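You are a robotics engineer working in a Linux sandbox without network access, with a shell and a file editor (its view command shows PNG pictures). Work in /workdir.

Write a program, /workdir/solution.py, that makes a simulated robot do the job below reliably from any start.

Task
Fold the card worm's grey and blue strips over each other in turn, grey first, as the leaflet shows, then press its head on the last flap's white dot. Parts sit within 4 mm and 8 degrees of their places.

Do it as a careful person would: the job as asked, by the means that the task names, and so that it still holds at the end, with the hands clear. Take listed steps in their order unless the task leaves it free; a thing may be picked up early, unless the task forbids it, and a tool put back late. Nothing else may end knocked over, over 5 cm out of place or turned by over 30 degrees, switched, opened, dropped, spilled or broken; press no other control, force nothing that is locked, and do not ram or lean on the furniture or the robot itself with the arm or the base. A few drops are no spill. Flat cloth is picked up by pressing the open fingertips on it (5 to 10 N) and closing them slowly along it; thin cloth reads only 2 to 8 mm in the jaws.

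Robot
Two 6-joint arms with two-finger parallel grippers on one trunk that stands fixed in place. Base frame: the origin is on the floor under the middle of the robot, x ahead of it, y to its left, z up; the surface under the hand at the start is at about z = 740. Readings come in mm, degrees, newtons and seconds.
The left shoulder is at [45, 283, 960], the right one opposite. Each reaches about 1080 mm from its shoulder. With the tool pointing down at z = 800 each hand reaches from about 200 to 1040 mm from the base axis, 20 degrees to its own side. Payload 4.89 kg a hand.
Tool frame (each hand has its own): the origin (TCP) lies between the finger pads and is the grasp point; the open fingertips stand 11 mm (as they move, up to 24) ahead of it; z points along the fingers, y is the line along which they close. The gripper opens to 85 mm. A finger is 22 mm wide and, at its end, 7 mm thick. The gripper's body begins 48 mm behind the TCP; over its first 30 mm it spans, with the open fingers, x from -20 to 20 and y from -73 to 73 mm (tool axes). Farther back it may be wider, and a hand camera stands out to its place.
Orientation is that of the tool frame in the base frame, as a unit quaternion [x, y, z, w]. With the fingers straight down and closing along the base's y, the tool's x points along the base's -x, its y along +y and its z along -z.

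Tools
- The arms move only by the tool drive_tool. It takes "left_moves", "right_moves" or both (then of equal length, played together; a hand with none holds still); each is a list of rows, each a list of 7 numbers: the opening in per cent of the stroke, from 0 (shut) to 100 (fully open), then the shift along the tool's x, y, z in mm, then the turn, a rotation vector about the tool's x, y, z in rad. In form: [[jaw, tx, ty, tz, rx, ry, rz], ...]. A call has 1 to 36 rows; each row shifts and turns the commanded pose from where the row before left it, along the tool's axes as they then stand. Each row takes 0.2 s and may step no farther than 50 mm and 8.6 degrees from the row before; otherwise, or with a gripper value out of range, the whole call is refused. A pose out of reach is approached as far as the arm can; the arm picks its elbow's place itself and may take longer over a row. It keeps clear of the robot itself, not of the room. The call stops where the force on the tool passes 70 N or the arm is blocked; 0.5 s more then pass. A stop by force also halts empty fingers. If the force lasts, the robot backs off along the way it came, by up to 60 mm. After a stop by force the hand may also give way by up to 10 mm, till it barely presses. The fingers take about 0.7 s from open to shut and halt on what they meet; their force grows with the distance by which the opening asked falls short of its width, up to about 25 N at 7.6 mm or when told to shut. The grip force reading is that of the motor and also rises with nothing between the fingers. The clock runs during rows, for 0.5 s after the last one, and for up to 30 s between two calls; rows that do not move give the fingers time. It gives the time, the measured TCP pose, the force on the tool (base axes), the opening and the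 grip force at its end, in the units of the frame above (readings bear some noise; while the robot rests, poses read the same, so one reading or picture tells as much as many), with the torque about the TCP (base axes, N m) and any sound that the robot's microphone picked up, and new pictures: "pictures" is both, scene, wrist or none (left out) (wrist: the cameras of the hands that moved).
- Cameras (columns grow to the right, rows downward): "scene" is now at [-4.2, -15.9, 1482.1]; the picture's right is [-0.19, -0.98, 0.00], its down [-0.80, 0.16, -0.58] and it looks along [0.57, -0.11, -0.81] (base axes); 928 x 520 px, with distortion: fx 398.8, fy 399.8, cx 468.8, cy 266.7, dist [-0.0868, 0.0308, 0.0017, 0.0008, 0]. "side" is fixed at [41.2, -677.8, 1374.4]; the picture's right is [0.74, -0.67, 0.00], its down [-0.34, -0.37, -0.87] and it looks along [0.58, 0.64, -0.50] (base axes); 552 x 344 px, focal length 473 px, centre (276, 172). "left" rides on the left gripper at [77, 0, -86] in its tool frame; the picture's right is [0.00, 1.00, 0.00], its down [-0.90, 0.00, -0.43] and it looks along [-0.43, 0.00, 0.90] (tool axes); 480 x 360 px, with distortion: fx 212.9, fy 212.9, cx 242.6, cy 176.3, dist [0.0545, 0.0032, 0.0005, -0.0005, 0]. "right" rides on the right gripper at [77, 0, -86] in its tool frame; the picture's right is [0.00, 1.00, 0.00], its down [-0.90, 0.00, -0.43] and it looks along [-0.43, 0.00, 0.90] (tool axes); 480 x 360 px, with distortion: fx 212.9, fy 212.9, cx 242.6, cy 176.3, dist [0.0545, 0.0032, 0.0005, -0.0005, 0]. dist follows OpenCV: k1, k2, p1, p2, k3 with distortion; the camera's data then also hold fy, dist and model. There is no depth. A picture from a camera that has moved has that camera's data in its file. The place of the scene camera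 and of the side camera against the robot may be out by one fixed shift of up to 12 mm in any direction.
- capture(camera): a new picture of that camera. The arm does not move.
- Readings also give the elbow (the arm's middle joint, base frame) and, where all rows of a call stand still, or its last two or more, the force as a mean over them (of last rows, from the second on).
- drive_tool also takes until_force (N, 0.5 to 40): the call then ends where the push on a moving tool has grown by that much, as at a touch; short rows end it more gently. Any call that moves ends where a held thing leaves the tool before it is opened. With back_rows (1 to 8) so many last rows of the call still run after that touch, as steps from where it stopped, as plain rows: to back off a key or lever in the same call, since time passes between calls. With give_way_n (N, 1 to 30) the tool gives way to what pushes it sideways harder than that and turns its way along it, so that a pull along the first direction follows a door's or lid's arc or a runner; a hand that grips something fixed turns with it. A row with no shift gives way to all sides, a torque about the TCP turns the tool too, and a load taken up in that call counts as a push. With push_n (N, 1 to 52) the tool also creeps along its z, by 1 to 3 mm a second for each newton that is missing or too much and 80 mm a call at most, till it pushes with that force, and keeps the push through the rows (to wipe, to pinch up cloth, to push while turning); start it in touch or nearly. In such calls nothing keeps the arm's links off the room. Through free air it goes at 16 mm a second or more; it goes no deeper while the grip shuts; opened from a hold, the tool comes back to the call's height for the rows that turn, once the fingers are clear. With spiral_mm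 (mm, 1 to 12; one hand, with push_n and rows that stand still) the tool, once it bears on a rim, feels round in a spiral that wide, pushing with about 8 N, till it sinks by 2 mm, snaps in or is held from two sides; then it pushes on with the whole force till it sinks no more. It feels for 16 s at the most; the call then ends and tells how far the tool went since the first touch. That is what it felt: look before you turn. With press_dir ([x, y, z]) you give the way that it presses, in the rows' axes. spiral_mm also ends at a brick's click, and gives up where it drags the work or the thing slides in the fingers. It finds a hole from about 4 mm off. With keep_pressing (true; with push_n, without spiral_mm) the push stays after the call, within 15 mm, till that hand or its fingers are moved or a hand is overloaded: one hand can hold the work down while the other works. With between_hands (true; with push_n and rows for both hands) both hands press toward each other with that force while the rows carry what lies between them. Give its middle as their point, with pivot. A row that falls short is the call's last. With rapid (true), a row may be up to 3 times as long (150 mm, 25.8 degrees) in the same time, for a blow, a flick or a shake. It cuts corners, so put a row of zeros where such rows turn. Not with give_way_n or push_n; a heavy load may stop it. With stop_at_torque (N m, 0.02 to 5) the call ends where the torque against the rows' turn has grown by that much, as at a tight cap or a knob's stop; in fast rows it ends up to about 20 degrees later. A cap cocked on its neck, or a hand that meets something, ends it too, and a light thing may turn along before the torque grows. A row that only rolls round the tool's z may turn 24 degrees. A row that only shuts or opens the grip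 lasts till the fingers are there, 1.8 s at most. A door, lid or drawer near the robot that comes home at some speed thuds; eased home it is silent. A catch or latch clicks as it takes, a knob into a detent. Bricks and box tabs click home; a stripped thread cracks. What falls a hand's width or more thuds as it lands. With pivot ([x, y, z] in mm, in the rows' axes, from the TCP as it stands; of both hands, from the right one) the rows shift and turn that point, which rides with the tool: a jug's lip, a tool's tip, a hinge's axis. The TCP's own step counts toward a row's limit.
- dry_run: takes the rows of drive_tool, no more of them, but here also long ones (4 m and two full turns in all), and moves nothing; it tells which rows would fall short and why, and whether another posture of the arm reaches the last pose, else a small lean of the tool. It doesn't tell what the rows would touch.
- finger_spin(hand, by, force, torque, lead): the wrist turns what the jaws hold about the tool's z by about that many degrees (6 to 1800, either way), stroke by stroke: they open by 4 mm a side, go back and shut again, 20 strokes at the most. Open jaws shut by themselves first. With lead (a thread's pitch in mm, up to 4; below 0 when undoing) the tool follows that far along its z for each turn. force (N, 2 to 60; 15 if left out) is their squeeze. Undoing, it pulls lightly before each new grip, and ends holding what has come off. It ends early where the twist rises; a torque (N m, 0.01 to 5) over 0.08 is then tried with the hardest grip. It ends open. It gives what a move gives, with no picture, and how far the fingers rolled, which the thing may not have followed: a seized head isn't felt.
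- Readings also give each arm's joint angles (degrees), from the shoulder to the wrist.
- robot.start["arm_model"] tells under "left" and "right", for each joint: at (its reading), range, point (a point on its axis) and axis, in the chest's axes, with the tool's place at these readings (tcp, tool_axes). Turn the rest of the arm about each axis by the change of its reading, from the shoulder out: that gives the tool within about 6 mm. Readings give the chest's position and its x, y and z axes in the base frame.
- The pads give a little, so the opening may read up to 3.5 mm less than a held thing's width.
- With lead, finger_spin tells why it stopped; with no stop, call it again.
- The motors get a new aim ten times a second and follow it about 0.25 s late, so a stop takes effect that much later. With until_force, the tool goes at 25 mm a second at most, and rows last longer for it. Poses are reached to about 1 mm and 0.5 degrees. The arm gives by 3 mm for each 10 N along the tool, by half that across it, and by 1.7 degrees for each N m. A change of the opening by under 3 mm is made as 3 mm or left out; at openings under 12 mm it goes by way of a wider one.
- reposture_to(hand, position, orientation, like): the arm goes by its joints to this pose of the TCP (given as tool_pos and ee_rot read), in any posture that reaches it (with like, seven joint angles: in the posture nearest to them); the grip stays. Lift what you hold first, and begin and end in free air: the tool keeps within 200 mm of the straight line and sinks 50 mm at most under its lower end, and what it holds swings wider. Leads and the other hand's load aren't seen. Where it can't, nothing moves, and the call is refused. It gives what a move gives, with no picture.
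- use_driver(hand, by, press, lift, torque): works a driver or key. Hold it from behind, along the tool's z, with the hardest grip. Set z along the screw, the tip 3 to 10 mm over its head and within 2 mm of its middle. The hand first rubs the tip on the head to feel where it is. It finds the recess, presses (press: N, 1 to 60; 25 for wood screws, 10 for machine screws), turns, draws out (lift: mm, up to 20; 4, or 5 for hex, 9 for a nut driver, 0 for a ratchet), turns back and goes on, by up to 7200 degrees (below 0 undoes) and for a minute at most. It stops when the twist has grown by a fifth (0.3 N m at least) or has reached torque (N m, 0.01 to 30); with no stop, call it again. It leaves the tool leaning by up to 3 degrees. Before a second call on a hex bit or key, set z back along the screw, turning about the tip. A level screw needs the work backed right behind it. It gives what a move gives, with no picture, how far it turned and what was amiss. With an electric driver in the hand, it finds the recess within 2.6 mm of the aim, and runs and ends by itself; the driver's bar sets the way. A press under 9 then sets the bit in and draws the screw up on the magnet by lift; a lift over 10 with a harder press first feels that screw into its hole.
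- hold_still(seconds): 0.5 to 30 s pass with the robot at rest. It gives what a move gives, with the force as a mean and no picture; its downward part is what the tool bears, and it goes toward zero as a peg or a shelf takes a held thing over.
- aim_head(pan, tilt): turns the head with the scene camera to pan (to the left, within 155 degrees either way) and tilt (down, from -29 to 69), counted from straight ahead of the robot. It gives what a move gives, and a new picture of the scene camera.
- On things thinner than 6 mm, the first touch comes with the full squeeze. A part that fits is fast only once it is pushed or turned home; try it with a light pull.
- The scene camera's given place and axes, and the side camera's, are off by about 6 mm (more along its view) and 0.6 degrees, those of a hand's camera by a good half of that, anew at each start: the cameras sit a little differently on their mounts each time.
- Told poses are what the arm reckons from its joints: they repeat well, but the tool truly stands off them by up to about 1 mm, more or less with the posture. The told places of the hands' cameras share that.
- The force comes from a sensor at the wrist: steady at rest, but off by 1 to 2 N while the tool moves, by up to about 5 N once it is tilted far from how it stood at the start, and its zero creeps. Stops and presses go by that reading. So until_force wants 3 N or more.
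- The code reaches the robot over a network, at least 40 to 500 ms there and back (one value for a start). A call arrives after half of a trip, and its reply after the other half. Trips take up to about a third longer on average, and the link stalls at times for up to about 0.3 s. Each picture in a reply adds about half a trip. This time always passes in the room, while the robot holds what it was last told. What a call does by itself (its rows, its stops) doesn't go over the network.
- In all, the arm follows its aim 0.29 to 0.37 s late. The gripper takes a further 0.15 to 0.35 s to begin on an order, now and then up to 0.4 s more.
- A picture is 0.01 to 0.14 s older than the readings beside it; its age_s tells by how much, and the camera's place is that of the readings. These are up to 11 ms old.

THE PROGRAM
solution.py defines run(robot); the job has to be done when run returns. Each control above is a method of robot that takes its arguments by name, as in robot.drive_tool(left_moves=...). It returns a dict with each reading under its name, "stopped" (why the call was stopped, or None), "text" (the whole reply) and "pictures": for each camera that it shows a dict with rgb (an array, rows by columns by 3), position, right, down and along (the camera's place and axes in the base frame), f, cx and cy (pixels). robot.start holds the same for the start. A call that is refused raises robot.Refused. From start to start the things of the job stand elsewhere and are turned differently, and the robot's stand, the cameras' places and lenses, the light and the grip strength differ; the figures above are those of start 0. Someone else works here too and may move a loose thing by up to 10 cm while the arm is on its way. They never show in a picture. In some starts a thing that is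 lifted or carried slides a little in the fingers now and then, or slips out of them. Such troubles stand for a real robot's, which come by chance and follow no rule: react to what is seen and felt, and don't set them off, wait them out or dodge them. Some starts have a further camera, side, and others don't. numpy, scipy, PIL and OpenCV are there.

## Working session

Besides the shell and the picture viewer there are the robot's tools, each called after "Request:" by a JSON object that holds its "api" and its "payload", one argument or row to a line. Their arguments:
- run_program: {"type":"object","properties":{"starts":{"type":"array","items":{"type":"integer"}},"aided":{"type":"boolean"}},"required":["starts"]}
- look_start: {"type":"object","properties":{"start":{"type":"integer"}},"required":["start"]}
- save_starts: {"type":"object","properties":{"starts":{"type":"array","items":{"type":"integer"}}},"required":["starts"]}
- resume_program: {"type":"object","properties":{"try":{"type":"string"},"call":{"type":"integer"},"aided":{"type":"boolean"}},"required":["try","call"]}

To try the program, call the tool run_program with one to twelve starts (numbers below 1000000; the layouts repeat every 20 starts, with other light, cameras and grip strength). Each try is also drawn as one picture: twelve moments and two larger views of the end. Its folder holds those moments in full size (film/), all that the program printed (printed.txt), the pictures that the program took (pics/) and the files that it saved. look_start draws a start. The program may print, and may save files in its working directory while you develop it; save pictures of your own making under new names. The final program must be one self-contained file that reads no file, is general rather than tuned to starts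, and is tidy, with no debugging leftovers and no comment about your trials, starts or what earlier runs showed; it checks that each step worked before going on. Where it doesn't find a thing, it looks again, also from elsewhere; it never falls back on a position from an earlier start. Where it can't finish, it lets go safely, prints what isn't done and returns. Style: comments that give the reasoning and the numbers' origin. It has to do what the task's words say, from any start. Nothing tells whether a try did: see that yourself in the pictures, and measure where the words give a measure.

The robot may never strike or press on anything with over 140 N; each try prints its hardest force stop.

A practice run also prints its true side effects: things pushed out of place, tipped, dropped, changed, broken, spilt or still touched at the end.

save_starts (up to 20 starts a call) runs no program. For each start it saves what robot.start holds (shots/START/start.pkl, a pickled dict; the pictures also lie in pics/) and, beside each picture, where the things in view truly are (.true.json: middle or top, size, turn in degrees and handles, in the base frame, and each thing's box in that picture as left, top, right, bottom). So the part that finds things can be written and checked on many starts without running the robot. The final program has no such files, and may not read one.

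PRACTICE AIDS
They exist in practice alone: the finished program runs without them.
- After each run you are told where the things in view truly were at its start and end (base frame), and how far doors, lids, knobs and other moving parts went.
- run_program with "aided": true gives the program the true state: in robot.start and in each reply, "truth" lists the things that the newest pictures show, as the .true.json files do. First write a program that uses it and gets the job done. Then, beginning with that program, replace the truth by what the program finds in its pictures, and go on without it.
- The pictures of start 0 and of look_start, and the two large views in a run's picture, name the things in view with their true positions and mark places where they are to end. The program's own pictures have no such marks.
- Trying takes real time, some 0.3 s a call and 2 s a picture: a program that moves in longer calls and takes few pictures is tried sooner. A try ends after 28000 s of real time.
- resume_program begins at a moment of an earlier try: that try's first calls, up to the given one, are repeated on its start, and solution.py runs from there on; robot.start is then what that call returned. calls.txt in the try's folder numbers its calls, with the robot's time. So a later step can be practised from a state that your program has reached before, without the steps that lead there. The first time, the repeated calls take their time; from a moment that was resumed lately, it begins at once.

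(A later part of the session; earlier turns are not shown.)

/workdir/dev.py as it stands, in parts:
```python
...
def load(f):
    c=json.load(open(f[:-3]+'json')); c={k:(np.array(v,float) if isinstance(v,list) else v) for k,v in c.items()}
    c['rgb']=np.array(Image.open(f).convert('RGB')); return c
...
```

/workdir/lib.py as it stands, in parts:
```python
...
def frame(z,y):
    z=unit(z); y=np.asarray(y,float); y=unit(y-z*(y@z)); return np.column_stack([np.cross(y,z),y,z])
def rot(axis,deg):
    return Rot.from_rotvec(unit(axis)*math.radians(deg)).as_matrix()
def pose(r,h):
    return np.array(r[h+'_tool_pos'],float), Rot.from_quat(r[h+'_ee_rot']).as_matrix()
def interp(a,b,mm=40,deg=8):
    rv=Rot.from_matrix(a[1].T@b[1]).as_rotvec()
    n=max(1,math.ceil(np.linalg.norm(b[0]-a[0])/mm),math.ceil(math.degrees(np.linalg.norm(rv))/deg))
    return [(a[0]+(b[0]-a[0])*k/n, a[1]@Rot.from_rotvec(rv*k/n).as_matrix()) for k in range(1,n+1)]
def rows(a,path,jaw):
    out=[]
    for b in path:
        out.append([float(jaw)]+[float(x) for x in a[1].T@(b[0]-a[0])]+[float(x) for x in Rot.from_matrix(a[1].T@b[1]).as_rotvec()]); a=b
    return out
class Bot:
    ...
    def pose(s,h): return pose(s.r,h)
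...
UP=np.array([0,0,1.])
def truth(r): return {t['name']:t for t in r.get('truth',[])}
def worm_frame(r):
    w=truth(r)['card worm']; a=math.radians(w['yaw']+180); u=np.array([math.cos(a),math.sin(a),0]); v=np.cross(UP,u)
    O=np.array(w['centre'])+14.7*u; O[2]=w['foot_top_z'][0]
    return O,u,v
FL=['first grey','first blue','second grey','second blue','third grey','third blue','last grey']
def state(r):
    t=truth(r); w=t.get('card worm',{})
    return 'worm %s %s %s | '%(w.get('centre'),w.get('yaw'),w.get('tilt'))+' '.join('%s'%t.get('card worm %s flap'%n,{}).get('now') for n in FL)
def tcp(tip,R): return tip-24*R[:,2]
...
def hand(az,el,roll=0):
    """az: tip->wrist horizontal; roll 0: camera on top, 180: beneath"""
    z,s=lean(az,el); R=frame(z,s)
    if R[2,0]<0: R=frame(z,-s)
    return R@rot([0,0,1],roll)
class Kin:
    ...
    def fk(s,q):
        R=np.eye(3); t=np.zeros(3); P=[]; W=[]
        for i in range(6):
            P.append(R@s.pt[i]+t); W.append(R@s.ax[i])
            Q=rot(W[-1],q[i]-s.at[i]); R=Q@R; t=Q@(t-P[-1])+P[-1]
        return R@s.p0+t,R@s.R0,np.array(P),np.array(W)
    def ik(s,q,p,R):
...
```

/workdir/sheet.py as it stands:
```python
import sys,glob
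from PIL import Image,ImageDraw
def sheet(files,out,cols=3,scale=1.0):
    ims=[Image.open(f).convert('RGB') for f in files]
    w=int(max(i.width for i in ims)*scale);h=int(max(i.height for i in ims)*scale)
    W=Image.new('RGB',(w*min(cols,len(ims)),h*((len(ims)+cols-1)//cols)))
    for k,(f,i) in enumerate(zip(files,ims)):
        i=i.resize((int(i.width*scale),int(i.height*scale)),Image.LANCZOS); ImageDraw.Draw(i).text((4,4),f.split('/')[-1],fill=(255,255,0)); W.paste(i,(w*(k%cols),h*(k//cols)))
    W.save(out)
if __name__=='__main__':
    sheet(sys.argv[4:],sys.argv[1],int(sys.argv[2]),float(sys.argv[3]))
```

View /workdir/start0/pics/000_scene.png

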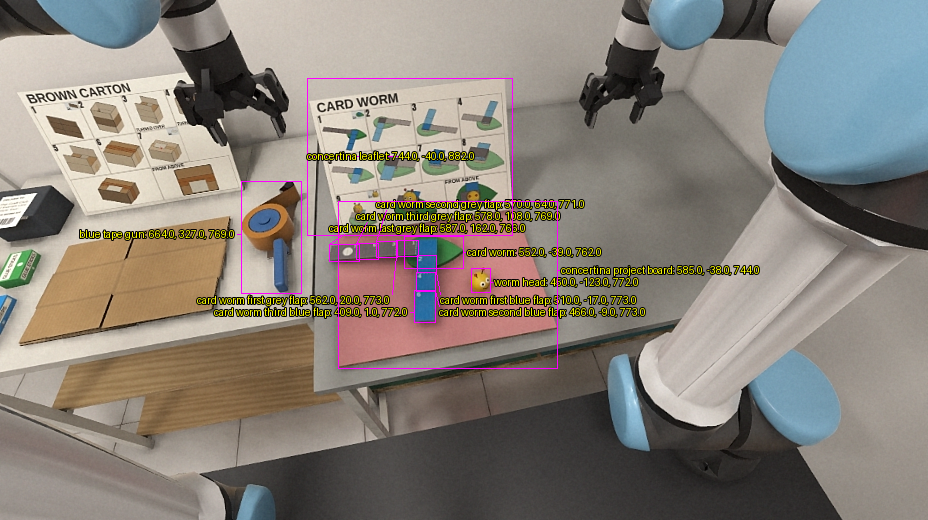

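View /workdir/runs/011_start9/film.png

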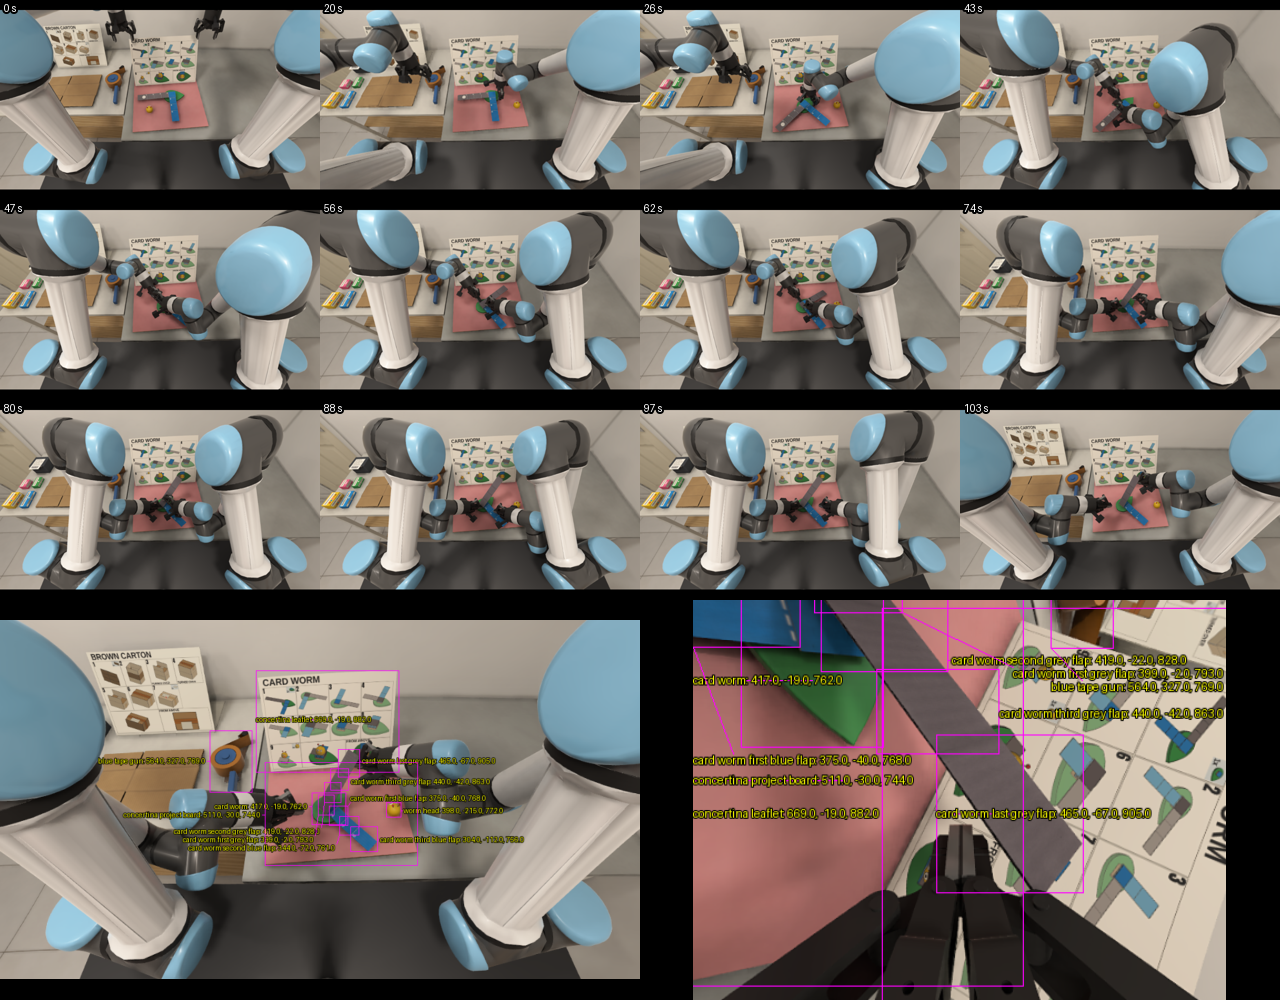

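```bash
cd /workdir && cat shots/0/pics/000_scene.true.json | head -150; ls runs/011_start9/pics | head -50; ls pics
```

```text
{"time_s": 0.0, "things": [{"name": "card worm", "centre": [552.0, -39.0, 762.0], "size": [137.0, 92.0, 26.0], "yaw": -100.0, "tilt": 0, "foot_top_z": [749.0, 774.0], "box": [404, 236, 463, 268]}, {"name": "worm head", "centre": [450.0, -123.0, 772.0], "size": [42.0, 42.0, 46.0], "yaw": -58.0, "tilt": 0, "foot_top_z": [749.0, 795.0], "box": [471, 268, 490, 292]}, {"name": "card worm last grey flap", "centre": [587.0, 162.0, 766.0], "handles": [[584.0, 187.0, 764.0]], "moves": "turns", "axis": [0.99, -0.17, 0.0], "pivot": [581.0, 130.0, 765.0], "now": -0.0, "shut_open": [-180.0, 0.0], "box": [329, 244, 359, 261]}, {"name": "card worm third grey flap", "centre": [578.0, 108.0, 769.0], "moves": "turns", "axis": [0.99, -0.17, 0.0], "pivot": [574.0, 86.0, 772.0], "now": -0.0, "shut_open": [180.0, 0.0], "box": [356, 243, 378, 259]}, {"name": "blue tape gun", "centre": [664.0, 327.0, 769.0], "size": [307.0, 125.0, 58.0], "yaw": 5.0, "tilt": 0, "foot_top_z": [740.0, 798.0], "handles": [[572.0, 302.0, 769.0]], "box": [241, 181, 301, 293]}, {"name": "card worm second grey flap", "centre": [570.0, 64.0, 771.0], "moves": "turns", "axis": [0.99, -0.17, 0.0], "pivot": [566.0, 42.0, 770.0], "now": -0.7, "shut_open": [-180.0, 0.0], "box": [376, 241, 397, 257]}, {"name": "card worm first grey flap", "centre": [562.0, 20.0, 773.0], "moves": "turns", "axis": [0.99, -0.17, 0.0], "pivot": [558.0, -2.0, 775.0], "now": -2.2, "shut_open": [180.0, 0.0], "box": [396, 240, 418, 256]}, {"name": "concertina leaflet", "centre": [744.0, -40.0, 882.0], "size": [420.0, 193.0, 265.0], "yaw": -91.0, "tilt": 0, "foot_top_z": [749.0, 1014.0], "box": [307, 78, 512, 235]}, {"name":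 "card worm first blue flap", "centre": [510.0, -17.0, 773.0], "moves": "turns", "axis": [0.17, 0.99, 0.0], "pivot": [532.0, -21.0, 776.0], "now": -0.6, "shut_open": [180.0, 0.0], "box": [417, 255, 436, 272]}, {"name": "card worm second blue flap", "centre": [466.0, -9.0, 773.0], "moves": "turns", "axis": [0.17, 0.99, 0.0], "pivot": [488.0, -13.0, 771.0], "now": -0.0, "shut_open": [-180.0, 0.0], "box": [416, 272, 435, 291]}, {"name": "card worm third blue flap", "centre": [409.0, 1.0, 772.0], "handles": [[384.0, 12.0, 772.0]], "moves": "turns", "axis": [0.17, 0.99, 0.0], "pivot": [444.0, -5.0, 775.0], "now": -0.0, "shut_open": [180.0, 0.0], "box": [414, 290, 435, 322]}, {"name": "concertina project board", "centre": [585.0, -38.0, 744.0], "size": [440.0, 530.0, 9.0], "yaw": -91.0, "tilt": 0, "foot_top_z": [740.0, 749.0], "box": [338, 201, 557, 368]}]}000_left.json
000_left.png
000_right.json
000_right.png
000_scene.json
000_scene.png
000_side.json
000_side.png
014_scene.json
014_scene.png
016_scene.json
016_scene.png
020_scene.json
020_scene.png
030_scene.json
030_scene.png
032_scene.json
032_scene.png
034_scene.json
034_scene.png
038_scene.json
038_scene.png
040_scene.json
040_scene.png
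045_scene.json
045_scene.png
048_scene.json
048_scene.png
051_scene.json
051_scene.png
061_scene.json
061_scene.png
063_scene.json
063_scene.png
065_scene.json
065_scene.png
069_scene.json
069_scene.png
071_scene.json
071_scene.png
075_scene.json
075_scene.png
078_scene.json
078_scene.png
081_scene.json
081_scene.png
```

```bash
cd /workdir && ls -la pics runs/002*/pics runs/003*/pics | head -80; ls /tmp/*.png | head -40
```

```text
pics:
total 8
drwxr-xr-x 2 agent agent 4096 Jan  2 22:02 .
drwxr-xr-x 6 agent agent 4096 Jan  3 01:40 ..

runs/002_start0/pics:
total 3744
drwxr-xr-x 2 agent agent   4096 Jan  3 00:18 .
drwxr-xr-x 4 agent agent   4096 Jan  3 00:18 ..
-rw-r--r-- 1 agent agent    269 Jan  1  1970 000_left.json
-rw-r--r-- 1 agent agent 222673 Jan  1  1970 000_left.png
-rw-r--r-- 1 agent agent    272 Jan  1  1970 000_right.json
-rw-r--r-- 1 agent agent 233391 Jan  1  1970 000_right.png
-rw-r--r-- 1 agent agent    273 Jan  1  1970 000_scene.json
-rw-r--r-- 1 agent agent 735554 Jan  1  1970 000_scene.png
-rw-r--r-- 1 agent agent    194 Jan  1  1970 000_side.json
-rw-r--r-- 1 agent agent 298918 Jan  1  1970 000_side.png
-rw-r--r-- 1 agent agent    269 Jan  1  1970 003_right.json
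-rw-r--r-- 1 agent agent 247263 Jan  1  1970 003_right.png
-rw-r--r-- 1 agent agent    269 Jan  1  1970 005_right.json
-rw-r--r-- 1 agent agent 239792 Jan  1  1970 005_right.png
-rw-r--r-- 1 agent agent    267 Jan  1  1970 006_right.json
-rw-r--r-- 1 agent agent 241679 Jan  1  1970 006_right.png
-rw-r--r-- 1 agent agent    274 Jan  1  1970 007_right.json
-rw-r--r-- 1 agent agent 233989 Jan  1  1970 007_right.png
-rw-r--r-- 1 agent agent    270 Jan  1  1970 009_right.json
-rw-r--r-- 1 agent agent 249565 Jan  1  1970 009_right.png
-rw-r--r-- 1 agent agent    269 Jan  1  1970 010_right.json
-rw-r--r-- 1 agent agent 260343 Jan  1  1970 010_right.png
-rw-r--r-- 1 agent agent    272 Jan  1  1970 011_right.json
-rw-r--r-- 1 agent agent 252540 Jan  1  1970 011_right.png
-rw-r--r-- 1 agent agent    270 Jan  1  1970 013_right.json
-rw-r--r-- 1 agent agent 265480 Jan  1  1970 013_right.png
-rw-r--r-- 1 agent agent    272 Jan  1  1970 014_right.json
-rw-r--r-- 1 agent agent 268179 Jan  1  1970 014_right.png

runs/003_start0/pics:
total 5532
drwxr-xr-x 2 agent agent   4096 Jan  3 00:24 .
drwxr-xr-x 4 agent agent   4096 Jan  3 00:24 ..
-rw-r--r-- 1 agent agent    269 Jan  1  1970 000_left.json
-rw-r--r-- 1 agent agent 222673 Jan  1  1970 000_left.png
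-rw-r--r-- 1 agent agent    272 Jan  1  1970 000_right.json
-rw-r--r-- 1 agent agent 233391 Jan  1  1970 000_right.png
-rw-r--r-- 1 agent agent    273 Jan  1  1970 000_scene.json
-rw-r--r-- 1 agent agent 735554 Jan  1  1970 000_scene.png
-rw-r--r-- 1 agent agent    194 Jan  1  1970 000_side.json
-rw-r--r-- 1 agent agent 298918 Jan  1  1970 000_side.png
-rw-r--r-- 1 agent agent    274 Jan  1  1970 003_right.json
-rw-r--r-- 1 agent agent 278935 Jan  1  1970 003_right.png
-rw-r--r-- 1 agent agent    275 Jan  1  1970 005_right.json
-rw-r--r-- 1 agent agent 262625 Jan  1  1970 005_right.png
-rw-r--r-- 1 agent agent    271 Jan  1  1970 007_left.json
-rw-r--r-- 1 agent agent 191580 Jan  1  1970 007_left.png
-rw-r--r-- 1 agent agent    278 Jan  1  1970 007_scene.json
-rw-r--r-- 1 agent agent 714970 Jan  1  1970 007_scene.png
-rw-r--r-- 1 agent agent    273 Jan  1  1970 008_right.json
-rw-r--r-- 1 agent agent 258421 Jan  1  1970 008_right.png
-rw-r--r-- 1 agent agent    272 Jan  1  1970 009_left.json
-rw-r--r-- 1 agent agent 211716 Jan  1  1970 009_left.png
-rw-r--r-- 1 agent agent    274 Jan  1  1970 009_scene.json
-rw-r--r-- 1 agent agent 714522 Jan  1  1970 009_scene.png
-rw-r--r-- 1 agent agent    271 Jan  1  1970 010_right.json
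-rw-r--r-- 1 agent agent 263006 Jan  1  1970 010_right.png
-rw-r--r-- 1 agent agent    269 Jan  1  1970 012_left.json
-rw-r--r-- 1 agent agent 209831 Jan  1  1970 012_left.png
-rw-r--r-- 1 agent agent    274 Jan  1  1970 012_scene.json
-rw-r--r-- 1 agent agent 709368 Jan  1  1970 012_scene.png
-rw-r--r-- 1 agent agent    271 Jan  1  1970 013_right.json
-rw-r--r-- 1 agent agent 255500 Jan  1  1970 013_right.png
/tmp/all.png
/tmp/c.png
/tmp/s.png
```

```bash
cd /workdir && python sheet.py /tmp/s.png 3 1 runs/002_start0/pics/0{03,05,06,07,09,10,11,13,14}_right.png
```

```text
(no output)
```

View /tmp/s.png

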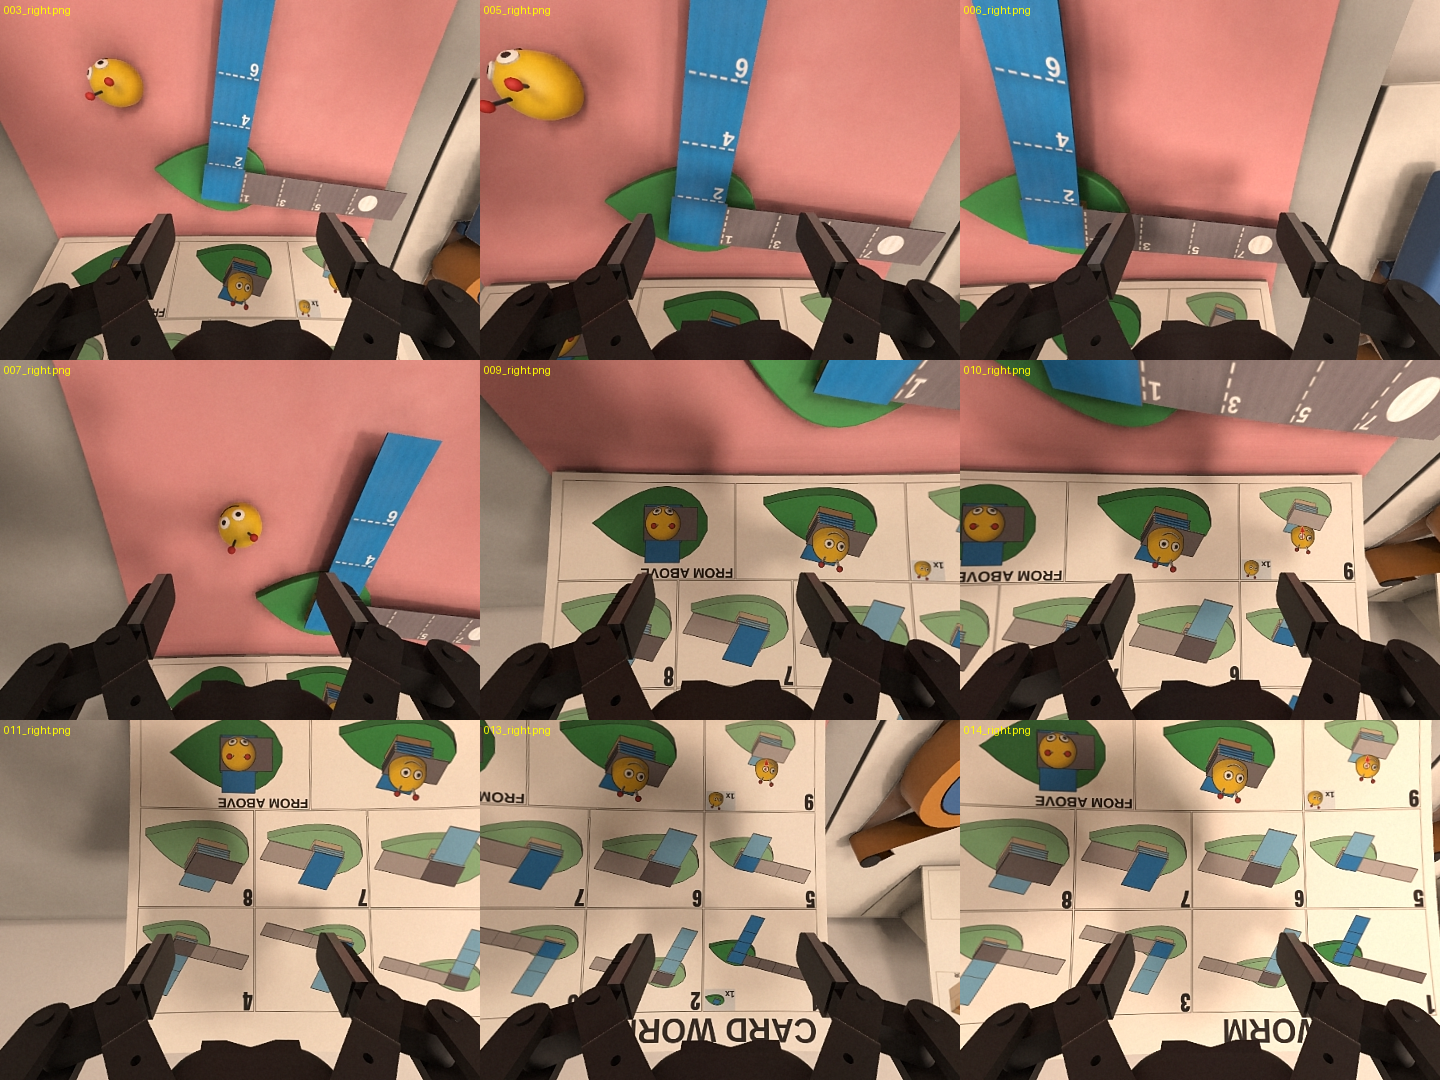

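```bash
cd /workdir && cat > rig.py <<'EOF'
def az(a): return np.array([math.cos(math.radians(a)),math.sin(math.radians(a)),0.])
def down(y): return frame([0,0,-1],y)
class Arm:
    def __init__(s,b,h): s.b=b; s.h=h; s.cmd=b.pose(h); s.jaw=100
    def drive(s,path,jaw=None,**kw):
        if jaw is not None: s.jaw=jaw
        rr=rows(s.cmd,path,s.jaw)
        for i in range(0,len(rr),36):
            r=s.b.r=s.b.robot.drive_tool(**{s.h+'_moves':rr[i:i+36]},**kw)
            if r['stopped']:
                if 'asked' not in r['stopped']: print('STOP',s.h,r['stopped'][:150])
                s.cmd=s.b.pose(s.h); return r
        s.cmd=path[-1]; s.check(); return r
    def check(s):
        r=s.b.r; e=np.linalg.norm(s.b.pose(s.h)[0]-s.cmd[0]); short=[l for l in r['text'].split('\n') if 'short' in l]
        if e>2.5 or short: print('off',s.h,round(e,1),r[s.h+'_joint angles'],r[s.h+'_ft_force'],short)
        if short: s.sync()
    def path(s,pts,mm=40):
        path=[]; a=s.cmd
        for p in pts:
            bb=(np.array(p[0],float),p[1]) if isinstance(p,tuple) else (np.array(p,float),a[1])
            path+=interp(a,bb,mm); a=bb
        return path
    def go(s,*pts,mm=40,**kw): return s.drive(s.path(pts,mm),**kw)
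    def grip(s,jaw): return s.drive([s.cmd],jaw=jaw)
    def sync(s): s.cmd=s.b.pose(s.h)
    def touch(s,depth,F=4): return s.go(s.cmd[0]-UP*depth,mm=2,until_force=F)
    def press(s,F,n=8,keep=True):
        r=s.b.r=s.b.robot.drive_tool(**{s.h+'_moves':[[s.jaw,0,0,0,0,0,0]]*n},push_n=F,press_dir=list(s.cmd[1].T@-UP),keep_pressing=keep); return r
    def lift(s,vec):
        s.b.r=s.b.robot.drive_tool(**{s.h+'_moves':rows(s.cmd,interp(s.cmd,(s.cmd[0]+vec,s.cmd[1]),8),s.jaw)+[[s.jaw,0,0,0,0,0,0]]}); s.sync()
def both(b,paths):
    n=max(len(p) for p in paths.values()); rr={}
    for a,p in paths.items():
        p=p+[p[-1]]*(n-len(p)); rr[a]=rows(a.cmd,p,a.jaw); a.cmd=p[-1]
    for i in range(0,n,36):
        b.r=b.robot.drive_tool(**{a.h+'_moves':r[i:i+36] for a,r in rr.items()})
        if b.r['stopped']: print('STOP both',b.r['stopped'][:150])
    for a in paths: a.check()
EOF
cat > mk.sh <<'EOF'
#!/bin/bash
cat lib.py rig.py "$1" > solution.py
EOF
cat > k2.py <<'EOF'
from lib import *
import pickle
st=pickle.load(open('shots/9/start.pkl','rb'))
def az(a): return np.array([math.cos(math.radians(a)),math.sin(math.radians(a)),0.])
def sol(h,p,R):
    K=Kin(st,h); q=K.at; p0,R0,_,_=K.fk(q)
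    for pp,RR in interp((p0,R0),(p,R)):
        q=K.ik(q,pp,RR)
        if q is None: return -1
    return int(q[2])
for O in ([340,0],[400,0],[480,0]):
    O=np.array(O+[749.]); print(O)
    for el,l,z in ((44,45,10),(44,45,70),(44,45,100),(55,45,100),(60,60,100),(65,70,110),(70,90,120)):
        print(el,l,z,[sol('left',tcp(O+az(a)*l+UP*z,hand(az(a),el,90)),hand(az(a),el,90)) for a in (45,70,90,110,135)])
print(hand(az(135),44,90),hand(az(225),44,-90))
EOF
python k2.py; python - <<'EOF'
import json,glob
for i in range(20):
    T={t['name']:t for t in json.load(open(f'/workdir/shots/{i}/pics/000_scene.true.json'))['things']}
    print(i,*[ (T[n]['centre'][:2],T[n]['yaw']) if n in T else None for n in ('card worm','worm head','concertina leaflet','concertina project board')], T['concertina leaflet']['centre'][0]-96.5-175)
EOF
```

```text
[340.   0. 749.]
44 45 10 [120, 138, 150, 155, 152]
44 45 70 [118, 137, 150, 157, 155]
44 45 100 [117, 136, 149, 157, 156]
55 45 100 [119, 134, 144, 151, 150]
60 60 100 [119, 133, 143, 149, 150]
65 70 110 [118, 132, 141, 147, 147]
70 90 120 [117, 130, 139, 145, 145]
[400.   0. 749.]
44 45 10 [110, 129, 142, 149, 148]
44 45 70 [109, 128, 142, 150, 151]
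44 45 100 [108, 127, 141, 150, 151]
55 45 100 [110, 126, 137, 144, 146]
60 60 100 [110, 125, 136, 143, 145]
65 70 110 [110, 124, 134, 140, 142]
70 90 120 [109, 123, 132, 139, 141]
[480.   0. 749.]
44 45 10 [97, 117, 130, 139, 141]
44 45 70 [96, 116, 130, 140, 143]
44 45 100 [95, 115, 130, 139, 143]
55 45 100 [98, 114, 126, 134, 138]
60 60 100 [98, 114, 125, 133, 137]
65 70 110 [98, 113, 123, 131, 135]
70 90 120 [97, 112, 122, 130, 133]
[[-7.07106781e-01 -4.91197644e-01  5.08650051e-01]
 [-7.07106781e-01  4.91197644e-01 -5.08650051e-01]
 [ 1.94058091e-16 -7.19339800e-01 -6.94658370e-01]] [[-7.07106781e-01  4.91197644e-01  5.08650051e-01]
 [ 7.07106781e-01  4.91197644e-01  5.08650051e-01]
 [ 1.40858426e-16  7.19339800e-01 -6.94658370e-01]]
0 ([552.0, -39.0], -100.0) ([450.0, -123.0], -58.0) ([744.0, -40.0], -91.0) ([585.0, -38.0], -91.0) 472.5
1 ([439.0, -54.0], -92.0) ([262.0, 20.0], 169.0) ([645.0, -17.0], -92.0) ([486.0, -11.0], -92.0) 373.5
2 ([491.0, -73.0], -94.0) ([389.0, 83.0], 31.0) ([691.0, 22.0], -89.0) ([532.0, 19.0], -89.0) 419.5
3 ([467.0, -75.0], -91.0) ([362.0, 19.0], -57.0) ([671.0, -34.0], -91.0) ([513.0, -31.0], -91.0) 399.5
4 ([445.0, -124.0], -93.0) ([305.0, -53.0], 173.0) ([651.0, -89.0], -93.0) ([492.0, -81.0], -93.0) 379.5
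5 ([452.0, -153.0], 98.0) ([463.0, 8.0], 151.0) ([765.0, -102.0], -90.0) ([606.0, -102.0], -90.0) 493.5
6 ([416.0, 91.0], -59.0) ([422.0, -39.0], 39.0) ([641.0, 83.0], -87.0) ([482.0, 74.0], -87.0) 369.5
7 ([506.0, -111.0], -85.0) ([410.0, 91.0], -152.0) ([721.0, -87.0], -94.0) ([562.0, -75.0], -94.0) 449.5
8 ([415.0, -116.0], -106.0) ([321.0, 81.0], 95.0) ([627.0, -15.0], -90.0) ([469.0, -14.0], -90.0) 355.5
9 ([469.0, -77.0], -86.0) ([371.0, 79.0], 98.0) ([669.0, -19.0], -86.0) ([511.0, -29.0], -86.0) 397.5
10 ([441.0, -23.0], -92.0) ([334.0, 148.0], 129.0) ([646.0, 14.0], -92.0) ([487.0, 20.0], -92.0) 374.5
11 ([525.0, 40.0], -69.0) ([452.0, -76.0], 80.0) ([703.0, 32.0], -92.0) ([545.0, 38.0], -92.0) 431.5
12 ([586.0, -106.0], -91.0) ([477.0, 104.0], 72.0) ([791.0, -65.0], -91.0) ([632.0, -62.0], -91.0) 519.5
13 ([494.0, -55.0], -78.0) ([360.0, -152.0], -138.0) ([662.0, -70.0], -91.0) ([503.0, -67.0], -91.0) 390.5
14 ([434.0, -79.0], -92.0) ([263.0, 57.0], 147.0) ([639.0, -41.0], -92.0) ([480.0, -36.0], -92.0) 367.5
15 ([388.0, -112.0], 132.0) ([329.0, 123.0], -95.0) ([673.0, -15.0], -87.0) ([515.0, -24.0], -87.0) 401.5
16 ([505.0, -145.0], -89.0) ([417.0, 31.0], 97.0) ([740.0, -86.0], -93.0) ([581.0, -78.0], -93.0) 468.5
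17 ([482.0, -97.0], -93.0) ([391.0, 57.0], -106.0) ([652.0, -63.0], -88.0) ([494.0, -69.0], -88.0) 380.5
18 ([404.0, -134.0], -105.0) ([264.0, 77.0], -113.0) ([634.0, -64.0], -91.0) ([475.0, -61.0], -91.0) 362.5
19 ([441.0, -76.0], -91.0) ([387.0, 101.0], 69.0) ([646.0, -34.0], -91.0) ([487.0, -32.0], -91.0) 374.5
```

```bash
cd /workdir && ls && cat mk.sh && wc -l rig.py
```

```text
crop.py
dev.py
e1.py
k1.py
k2.py
lib.py
mk.sh
pics
rig.py
runs
sheet.py
shots
solution.py
start0
#!/bin/bash
cat lib.py rig.py "$1" > solution.py
39 rig.py
```

```bash
cd /workdir && cat > e2.py <<'EOF'
EL=44
def side(a,h,el=EL): return hand(a,el,90 if h=='left' else -90)
def standby(O,a,h): R=side(a,h,60); return (tcp(O+a*60+UP*110,R),R)
def fold(b,arms,O,u,k,see,PX=19,PS=0,PF=28):
    d=rot(UP,90*k)@u; s=np.cross(UP,d)
    F,Hd=(arms['left'],arms['right']) if s[1]>0 else (arms['right'],arms['left'])
    R=side(s,F.h); Rh=side(-s,Hd.h)
    hz=25.5+2*k   # hinge height
    H=O+22.5*d+UP*hz
    def e(a): return d*math.cos(math.radians(a))+UP*math.sin(math.radians(a))
    hold=O-(32,34,32,40)[k%4]*s+UP*17.2
    Hd.jaw=0; F.jaw=0
    both(b,{F:F.path([standby(O,s,F.h)]),Hd:Hd.path([standby(O,-s,Hd.h)])})
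    up=R[:,1]*np.sign(R[2,1])
    def open_tcp(p): return p+42.5*up-11*R[:,2]   # p: inner corner of lower finger's tip
    dA=80 if k==2 else 68
    p0=O+d*dA+s*30+UP*(hz-17.5)
    Hd.go((tcp(hold-s*12+UP*40,Rh),Rh),tcp(hold-s*4+UP*12,Rh),tcp(hold+UP*4,Rh),mm=25)
    Hd.touch(12); zt=b.pose(Hd.h)[0][2]-tcp(hold,Rh)[2]; Hd.press(14)
    F.go((tcp(p0+s*15+UP*90,R),R)); F.grip(100)
    F.go(open_tcp(p0+UP*30),open_tcp(p0),mm=25)
    F.go(open_tcp(p0-s*20),mm=10); see('in')
    top=O+d*50+s*10+UP*(hz+28)
    F.go(open_tcp(p0-s*20+UP*20),open_tcp(O+d*60+s*10+UP*(hz+20)),open_tcp(top),mm=6); see('A')
    b.robot.hold_still(seconds=5)
    F.go(open_tcp(O+d*75+s*10+UP*(hz+5)),open_tcp(O+d*75+s*35+UP*(hz+5)),mm=15); see('A free')
    p1=O+d*dA+UP*(hz-17)
    F.go(tcp(p1+s*42+UP*25,R)+30*up); F.grip(0)
    F.go(tcp(p1+s*42,R),tcp(p1+s*12,R),mm=15); see('B in')
    F.drive(F.path([tcp(H+e(10)*40+s*12,R)],8)+[(tcp(H+e(a)*np.interp(a,[0,90,150],[40,34,24])+s*12,R),R) for a in range(18,151,8)]); see('B')
    def press(px,ps,pf):
        F.go(tcp(O+d*px+s*(ps-4.9)+UP*(hz+13),R),mm=8)
        F.touch(14); zf=b.pose(F.h)[0][2]-tcp(O+UP*(hz+2.5+5.2),R)[2]; r=F.press(pf,10); see('press x%g s%g  %.1f %.1f %s'%(px,ps,zt,zf,r[F.h+'_ft_force']))
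        F.lift(UP*25); see('up')
    press(PX,12,PF)
    F.go(tcp(O+d*30+s*45+UP*60,R)); see('free')
    Hd.lift(UP*15-s*8); both(b,{F:F.path([standby(O,s,F.h)]),Hd:Hd.path([standby(O,-s,Hd.h)])})
def relocate(robot,b,arms,see):
    L,Rt=arms['left'],arms['right']
    O,u,v=worm_frame(robot.start); T=truth(robot.start)
    D=down([0,1,0])
    both(b,{L:L.path([([400,300,1000],D)]),Rt:Rt.path([([400,-330,1000],D)])})
    hp=np.array(T['worm head']['centre']); hp[2]=749+26
    W=np.array([T['concertina leaflet']['centre'][0]-96.5-175,0,749])
    Rt.go(hp+UP*100,hp,jaw=75); Rt.grip(0); print('head w',b.r['right_grip_width'])
    pk=np.array([W[0],-215,hp[2]]); Rt.go(hp+UP*60,pk+UP*60,pk+UP*0.5,mm=25); Rt.grip(75); Rt.go(pk+UP*80,jaw=100)
    G=down(-v)
    g=O-42*u+UP*19
    Rt.go((g+UP*80,G),g+UP*20); Rt.go(g,mm=10); Rt.grip(0); print('leaf w',b.r['right_grip_width'])
    u2=az(135); v2=np.cross(UP,u2); g2=W-42*u2+UP*19
    Rt.go(g+UP*4,(g2+UP*4,down(-v2)),g2,mm=10); Rt.grip(100); Rt.go(g2+UP*100); Rt.go(([400,-250,950],D))
def run(robot):
    b=Bot(robot); arms={h:Arm(b,h) for h in('left','right')}
    def see(tag):
        r=robot.capture(camera='scene'); print('#',tag,state(r)[5:].replace('.0,',',').replace('-0.0','0')); return r
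    relocate(robot,b,arms,see)
    r=see('moved')
    for k in range(2):
        O,u,v=worm_frame(r); print('FOLD',k+1)
        fold(b,arms,O,u,k,see); r=see('end')
EOF
./mk.sh e2.py && python -c "import solution"
```

```text
(no output)
```

Request:
{"api": "run_program", "payload": {
  "starts": [9],
  "aided": true
}}

```text
start 9: the program ran to its end; ended at 121 s after 76 calls; force stops 0; side effects: none; picture: runs/012_start9/film.png
truly, at the start (base frame, mm): card worm middle [469.0, -77.0, 762.0], turned -86.0 degrees; worm head middle [371.0, 79.0, 772.0], turned 98.0 degrees; concertina leaflet middle [669.0, -19.0, 882.0], turned -86.0 degrees; blue tape gun middle [564.0, 327.0, 769.0], turned 5.0 degrees; card worm last grey flap middle [455.0, 126.0, 766.0], turned to -0.0 degrees (shut -180.0, open 0.0); card worm third grey flap middle [459.0, 72.0, 769.0], turned to -0.0 degrees (shut 180.0, open 0.0); card worm second grey flap middle [462.0, 27.0, 771.0], turned to -0.6 degrees (shut -180.0, open 0.0); card worm first grey flap middle [465.0, -18.0, 773.0], turned to -2.1 degrees (shut 180.0, open 0.0); concertina project board middle [511.0, -29.0, 744.0], turned -86.0 degrees; card worm first blue flap middle [423.0, -66.0, 774.0], turned to -0.5 degrees (shut 180.0, open 0.0); card worm second blue flap middle [378.0, -69.0, 773.0], turned to -0.0 degrees (shut -180.0, open 0.0)
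truly, at the end (base frame, mm): card worm middle [409.0, -10.0, 762.0], turned -45.0 degrees; worm head middle [398.0, -215.0, 772.0], turned 98.0 degrees; card worm second grey flap middle [431.0, -31.0, 770.0], turned to 2.4 degrees (shut -180.0, open 0.0); card worm third grey flap middle [462.0, -62.0, 765.0], turned to 0.8 degrees (shut 180.0, open 0.0); card worm first blue flap middle [399.0, 1.0, 778.0], turned to 179.2 degrees (shut 180.0, open 0.0); card worm first grey flap middle [399.0, 1.0, 774.0], turned to 184.0 degrees (shut 180.0, open 0.0); card worm second blue flap middle [431.0, 33.0, 778.0], turned to 0.7 degrees (shut -180.0, open 0.0); card worm last grey flap middle [501.0, -101.0, 758.0], turned to 0.0 degrees (shut -180.0, open 0.0); concertina project board middle [511.0, -30.0, 744.0], turned -86.0 degrees; card worm third blue flap middle [471.0, 73.0, 778.0], turned to 0.0 degrees (shut 180.0, open 0.0); concertina leaflet middle [669.0, -19.0, 882.0], turned -86.0 degrees; blue tape gun middle [564.0, 327.0, 769.0], turned 5.0 degrees
truly, parts that move: card worm last grey flap turns from -180 (shut) to 0 (open) degrees: -0 at the start, -0 to -0 on the way, 0 at the end; card worm third grey flap turns from 180 (shut) to 0 (open) degrees: -0 at the start, -0 to 0.8 on the way, 0.8 at the end; card worm second grey flap turns from -180 (shut) to 0 (open) degrees: -0.6 at the start, -0.7 to 2.5 on the way, 2.4 at the end; card worm first grey flap turns from 180 (shut) to 0 (open) degrees: -2.1 at the start, -2.1 to 184 on the way, 184 at the end; card worm first blue flap turns from 180 (shut) to 0 (open) degrees: -0.5 at the start, -0.5 to 180.9 on the way, 179.2 at the end; card worm second blue flap turns from -180 (shut) to 0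 (open) degrees: -0 at the start, -0.2 to 0.7 on the way, 0.7 at the end; brown carton right bottom flap turns from 90 (shut) to 0 (open) degrees: -0 at the start, -0 to -0 on the way, -0 at the end; card worm third blue flap turns from 180 (shut) to 0 (open) degrees: -0 at the start, -0 to -0 on the way, 0 at the end
head w 40.0
leaf w 72.5
# moved [408, -10, 762.0] -45.0 0 | -2.1 -0.5 -0.7 0 0 0 0
FOLD 1
# in [409, -10, 762.0] -45.0 0 | -2.1 -0.5 -0.7 0 0 0 0
# A [409, -10, 762.0] -45.0 0 | 67.8 -0.5 0.1 0 0.2 0 0
# A free [409, -10, 762.0] -45.0 0 | 28.8 -0.5 -0.3 0 0.2 0 0
# B in [409, -10, 762.0] -45.0 0 | 28.8 -0.5 -0.3 0 0.2 0 0
# B [409, -10, 762.0] -45.0 0 | 162.0 -0.5 1.8 0 0.5 0 0
# press x19 s12  -1.8 -2.4 [-1.5, -3.0, 27.9] [409, -10, 762.0] -45.0 0 | 184.0 -0.5 2.5 0 0.8 0 0.0
# up [409, -10, 762.0] -45.0 0 | 184.0 -0.5 2.5 0 0.8 0 0.0
# free [409, -10, 762.0] -45.0 0 | 184.0 -0.5 2.5 0 0.8 0 0.0
# end [409, -10, 762.0] -45.0 0 | 184.0 -0.5 2.4 0 0.8 0 0.0
FOLD 2
# in [409, -10, 762.0] -45.0 0 | 184.0 -0.5 2.4 0 0.8 0 0.0
# A [409, -10, 762.0] -45.0 0 | 184.0 69.8 2.4 -0.2 0.8 0.0 0.0
# A free [409, -10, 762.0] -45.0 0 | 184.0 35.1 2.4 -0.2 0.8 0.0 0.0
# B in [409, -10, 762.0] -45.0 0 | 184.0 28.1 2.4 -0.1 0.8 0.0 0.0
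# B [409, -10, 762.0] -45.0 0 | 184.0 164.1 2.4 0.5 0.8 0.0 0.0
# press x19 s12  -1.7 -2.4 [-7.0, -0.2, 29.7] [409, -10, 762.0] -45.0 0 | 184.0 180.9 2.4 0.7 0.8 0.0 0.0
# up [409, -10, 762.0] -45.0 0 | 184.0 179.3 2.4 0.7 0.8 0.0 0.0
# free [409, -10, 762.0] -45.0 0 | 184.0 179.3 2.4 0.7 0.8 0.0 0.0
# end [409, -10, 762.0] -45.0 0 | 184.0 179.2 2.4 0.7 0.8 0.0 0.0
```

```bash
cd /workdir
python - <<'EOF'
import re
s=open('/workdir/e2.py').read()
a=s.index("    up=R[:,1]"); b=s.index("    F.drive(F.path([tcp(H+e(10)")
new='''    RA=side(s,F.h,30 if k==2 else EL)
    up=RA[:,1]*np.sign(RA[2,1])
    def open_tcp(p): return p+42.5*up-11*RA[:,2]   # p: inner corner of lower finger's tip
    dA=88 if k==2 else 68
    p0=O+d*dA+s*30+UP*(9.3 if k==2 else 8)
    if k==6: p0=p0+UP*11
    Hd.go((tcp(hold-s*12+UP*40,Rh),Rh),tcp(hold-s*4+UP*12,Rh),tcp(hold+UP*4,Rh),mm=25)
    Hd.touch(12); zt=b.pose(Hd.h)[0][2]-tcp(hold,Rh)[2]; Hd.press(14)
    F.go((tcp(p0+s*15+UP*90,RA),RA)); F.grip(100)
    F.go(open_tcp(p0+UP*30),open_tcp(p0),mm=25)
    F.go(open_tcp(p0-s*20),mm=10); see('in')
    top=O+d*50+s*10+UP*(hz+28)
    F.go(open_tcp(p0-s*20+UP*20),open_tcp(O+d*60+s*10+UP*(hz+20)),open_tcp(top),mm=6); see('A')
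    b.robot.hold_still(seconds=5)
    F.go(open_tcp(O+d*75+s*10+UP*(hz+5)),open_tcp(O+d*75+s*35+UP*(hz+5)),open_tcp(O+d*55+s*35+UP*(hz+45)),mm=15); see('A free')
    p1=O+d*(80 if k%4==2 else 70)+UP*(19 if k%4==2 else 9)
    F.grip(0)
    F.go((tcp(p1+s*42+UP*40,R),R),tcp(p1+s*42,R),tcp(p1+s*12,R),mm=15); see('B in')
'''
s=s[:a]+new+s[b:]
s=s.replace("for k in range(2):","for k in range(7):").replace("r=see('end')","r=see('end'); flaps(r)")
s+='''def flaps(r):
    O,u,v=worm_frame(r); T=truth(r); M=np.array([u,v,UP])
    for n in FL:
        t=T.get('card worm %s flap'%n)
        if t: print('   ',n,np.round(M@(t['centre']-O)),'pivot',np.round(M@(t['pivot']-O)),t['now'])
'''
open('/workdir/e2.py','w').write(s)
EOF
./mk.sh e2.py && python -c "import solution"
```

```text
(no output)
```

Request:
{"api": "run_program", "payload": {
  "starts": [9],
  "aided": true
}}

```text
start 9: the program ran to its end; ended at 357 s after 224 calls; force stops 0; side effects: none; picture: runs/013_start9/film.png
truly, at the start (base frame, mm): card worm middle [469.0, -77.0, 762.0], turned -86.0 degrees; worm head middle [371.0, 79.0, 772.0], turned 98.0 degrees; concertina leaflet middle [669.0, -19.0, 882.0], turned -86.0 degrees; blue tape gun middle [564.0, 327.0, 769.0], turned 5.0 degrees; card worm last grey flap middle [455.0, 126.0, 766.0], turned to -0.0 degrees (shut -180.0, open 0.0); card worm third grey flap middle [459.0, 72.0, 769.0], turned to -0.0 degrees (shut 180.0, open 0.0); card worm second grey flap middle [462.0, 27.0, 771.0], turned to -0.6 degrees (shut -180.0, open 0.0); card worm first grey flap middle [465.0, -18.0, 773.0], turned to -2.1 degrees (shut 180.0, open 0.0); concertina project board middle [511.0, -29.0, 744.0], turned -86.0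 degrees; card worm first blue flap middle [423.0, -66.0, 774.0], turned to -0.5 degrees (shut 180.0, open 0.0); card worm second blue flap middle [378.0, -69.0, 773.0], turned to -0.0 degrees (shut -180.0, open 0.0)
truly, at the end (base frame, mm): card worm middle [389.0, 9.0, 762.0], turned -29.0 degrees; worm head middle [398.0, -215.0, 772.0], turned 98.0 degrees; card worm second blue flap middle [397.0, 55.0, 773.0], turned to 15.0 degrees (shut -180.0, open 0.0); card worm third blue flap middle [424.0, 104.0, 767.0], turned to -12.8 degrees (shut 180.0, open 0.0); card worm second grey flap middle [376.0, 16.0, 784.0], turned to -170.8 degrees (shut -180.0, open 0.0); card worm third grey flap middle [337.0, 38.0, 790.0], turned to -1.3 degrees (shut 180.0, open 0.0); card worm first blue flap middle [376.0, 16.0, 778.0], turned to 178.9 degrees (shut 180.0, open 0.0); card worm first grey flap middle [376.0, 16.0, 776.0], turned to 179.3 degrees (shut 180.0, open 0.0); card worm last grey flap middle [290.0, 64.0, 797.0], turned to -0.0 degrees (shut -180.0, open 0.0); concertina project board middle [511.0, -30.0, 744.0], turned -86.0 degrees; concertina leaflet middle [677.0, -16.0, 882.0], turned -87.0 degrees; blue tape gun middle [564.0, 327.0, 769.0], turned 5.0 degrees
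truly, parts that move: card worm last grey flap turns from -180 (shut) to 0 (open) degrees: -0 at the start, -1 to 1.1 on the way, -0 at the end; card worm third grey flap turns from 180 (shut) to 0 (open) degrees: -0 at the start, -14.1 to 5 on the way, -1.3 at the end; card worm second grey flap turns from -180 (shut) to 0 (open) degrees: -0.6 at the start, -180.7 to 10.2 on the way, -170.8 at the end; card worm first grey flap turns from 180 (shut) to 0 (open) degrees: -2.1 at the start, -2.1 to 184 on the way, 179.3 at the end; card worm first blue flap turns from 180 (shut) to 0 (open) degrees: -0.5 at the start, -0.6 to 181.1 on the way, 178.9 at the end; card worm second blue flap turns from -180 (shut) to 0 (open) degrees: -0 at the start, -1.4 to 30 on the way, 15 at the end; brown carton right bottom flap turns from 90 (shut) to 0 (open) degrees: -0 at the start, -0 to -0 on the way, -0 at the end; card worm third blue flap turns from 180 (shut) to 0 (open) degrees: -0 at the start, -27.8 to -0 on the way, -12.8 at the end
pivot [ 0. 23. 27.] 179.7
    second grey [-44.   0.  21.] pivot [-23.   0.  26.] 1.5
    second blue [  0. -43.  23.] pivot [  0. -22.  31.] 15.5
    third grey [-89.  -0.  17.] pivot [-67.   0.  17.] -0.5
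    third blue [  -0. -100.   16.] pivot [  0. -64.  15.] -13.1
    last grey [-144.    0.   13.] pivot [-112.    0.   17.] -0.9
FOLD 6
# in [388, 10, 762.0] -28.0 0 | 184.0 176.3 -1.5 15.5 0.2 -13.1 -0.9
# A [388, 10, 762.0] -28.0 0 | 184.0 175.8 -1.7 15.5 0.2 -13.1 -0.9
# A free [388, 10, 762.0] -28.0 0 | 184.0 174.9 -1.9 15.5 0.3 -13.1 -0.8
# B in [388, 10, 762.0] -28.0 0 | 184.0 174.5 -1.9 15.4 0.4 -13.1 -0.8
# B [388, 10, 762.0] -28.0 0 | 184.0 174.1 -2.0 15.4 0.4 -13.1 -0.8
# press x19 s12  -1.9 -9.2 [-7.2, 0.1, 29.4] [388, 10, 762.0] -28.0 0 | 184.0 180.9 -2.0 15.2 0.4 -12.8 -0.8
# up [388, 10, 762.0] -28.0 0 | 184.0 178.9 -2.0 15.1 0.4 -12.8 -0.8
# free [388, 10, 762.0] -28.0 0 | 184.0 178.2 -2.0 15.1 0.4 -12.8 -0.8
# end [388, 10, 762.0] -28.0 0 | 184.0 178.0 -2.0 15.1 0.4 -12.8 -0.8
    first grey [ 0. -0. 25.] pivot [23. -0. 26.] 184.0
    first blue [ 0. -0. 30.] pivot [-0. 22. 27.] 178.0
    second grey [-45.  -0.  23.] pivot [-22.  -1.  26.] -2.0
    second blue [  1. -44.  25.] pivot [  1. -22.  32.] 15.1
    third grey [-90.  -1.  21.] pivot [-67.  -1.  20.] 0.4
    third blue [   0. -101.   20.] pivot [  1. -65.  18.] -12.8
    last grey [-144.   -1.   19.] pivot [-113.   -1.   22.] -0.8
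FOLD 7
# in [389, 9, 762.0] -29.0 0 | 179.2 177.4 -3.3 15.1 0 -12.8 -0.7
# A [389, 9, 762.0] -29.0 0 | 178.9 171.3 -74.3 15.1 5.0 -12.8 1.0
# A free [389, 9, 762.0] -29.0 0 | 178.9 171.3 -13.0 15.1 1.0 -12.8 1.1
# B in [389, 9, 762.0] -29.0 0 | 178.9 171.3 -17.7 15.1 1.1 -12.8 1.1
# B [389, 9, 762.0] -29.0 0 | 181.2 179.7 -152.7 15.0 -0.6 -12.8 0.7
# press x19 s12  -2.1 -7.8 [-8.1, -0.5, 28.7] [389, 9, 762.0] -29.0 0 | 180.9 180.7 -180.7 15.0 -1.4 -12.8 0
# up [389, 9, 762.0] -29.0 0 | 179.3 179.0 -170.8 15.0 -1.3 -12.8 0
# free [389, 9, 762.0] -29.0 0 | 179.3 179.0 -170.8 15.0 -1.3 -12.8 0
# end [389, 9, 762.0] -29.0 0 | 179.3 178.9 -170.8 15.0 -1.3 -12.8 0
    first grey [ 0.  0. 27.] pivot [23.  0. 26.] 179.3
    first blue [ 0.  0. 29.] pivot [ 0. 22. 27.] 178.9
    second grey [ 0.  0. 35.] pivot [-22.   1.  29.] -170.8
    second blue [  1. -44.  24.] pivot [  0. -23.  32.] 15.0
    third grey [45. -0. 41.] pivot [22. -0. 40.] -1.3
    third blue [   1. -100.   18.] pivot [  1. -65.  17.] -12.8
    last grey [99. -0. 48.] pivot [67. -1. 42.] -0.0
```

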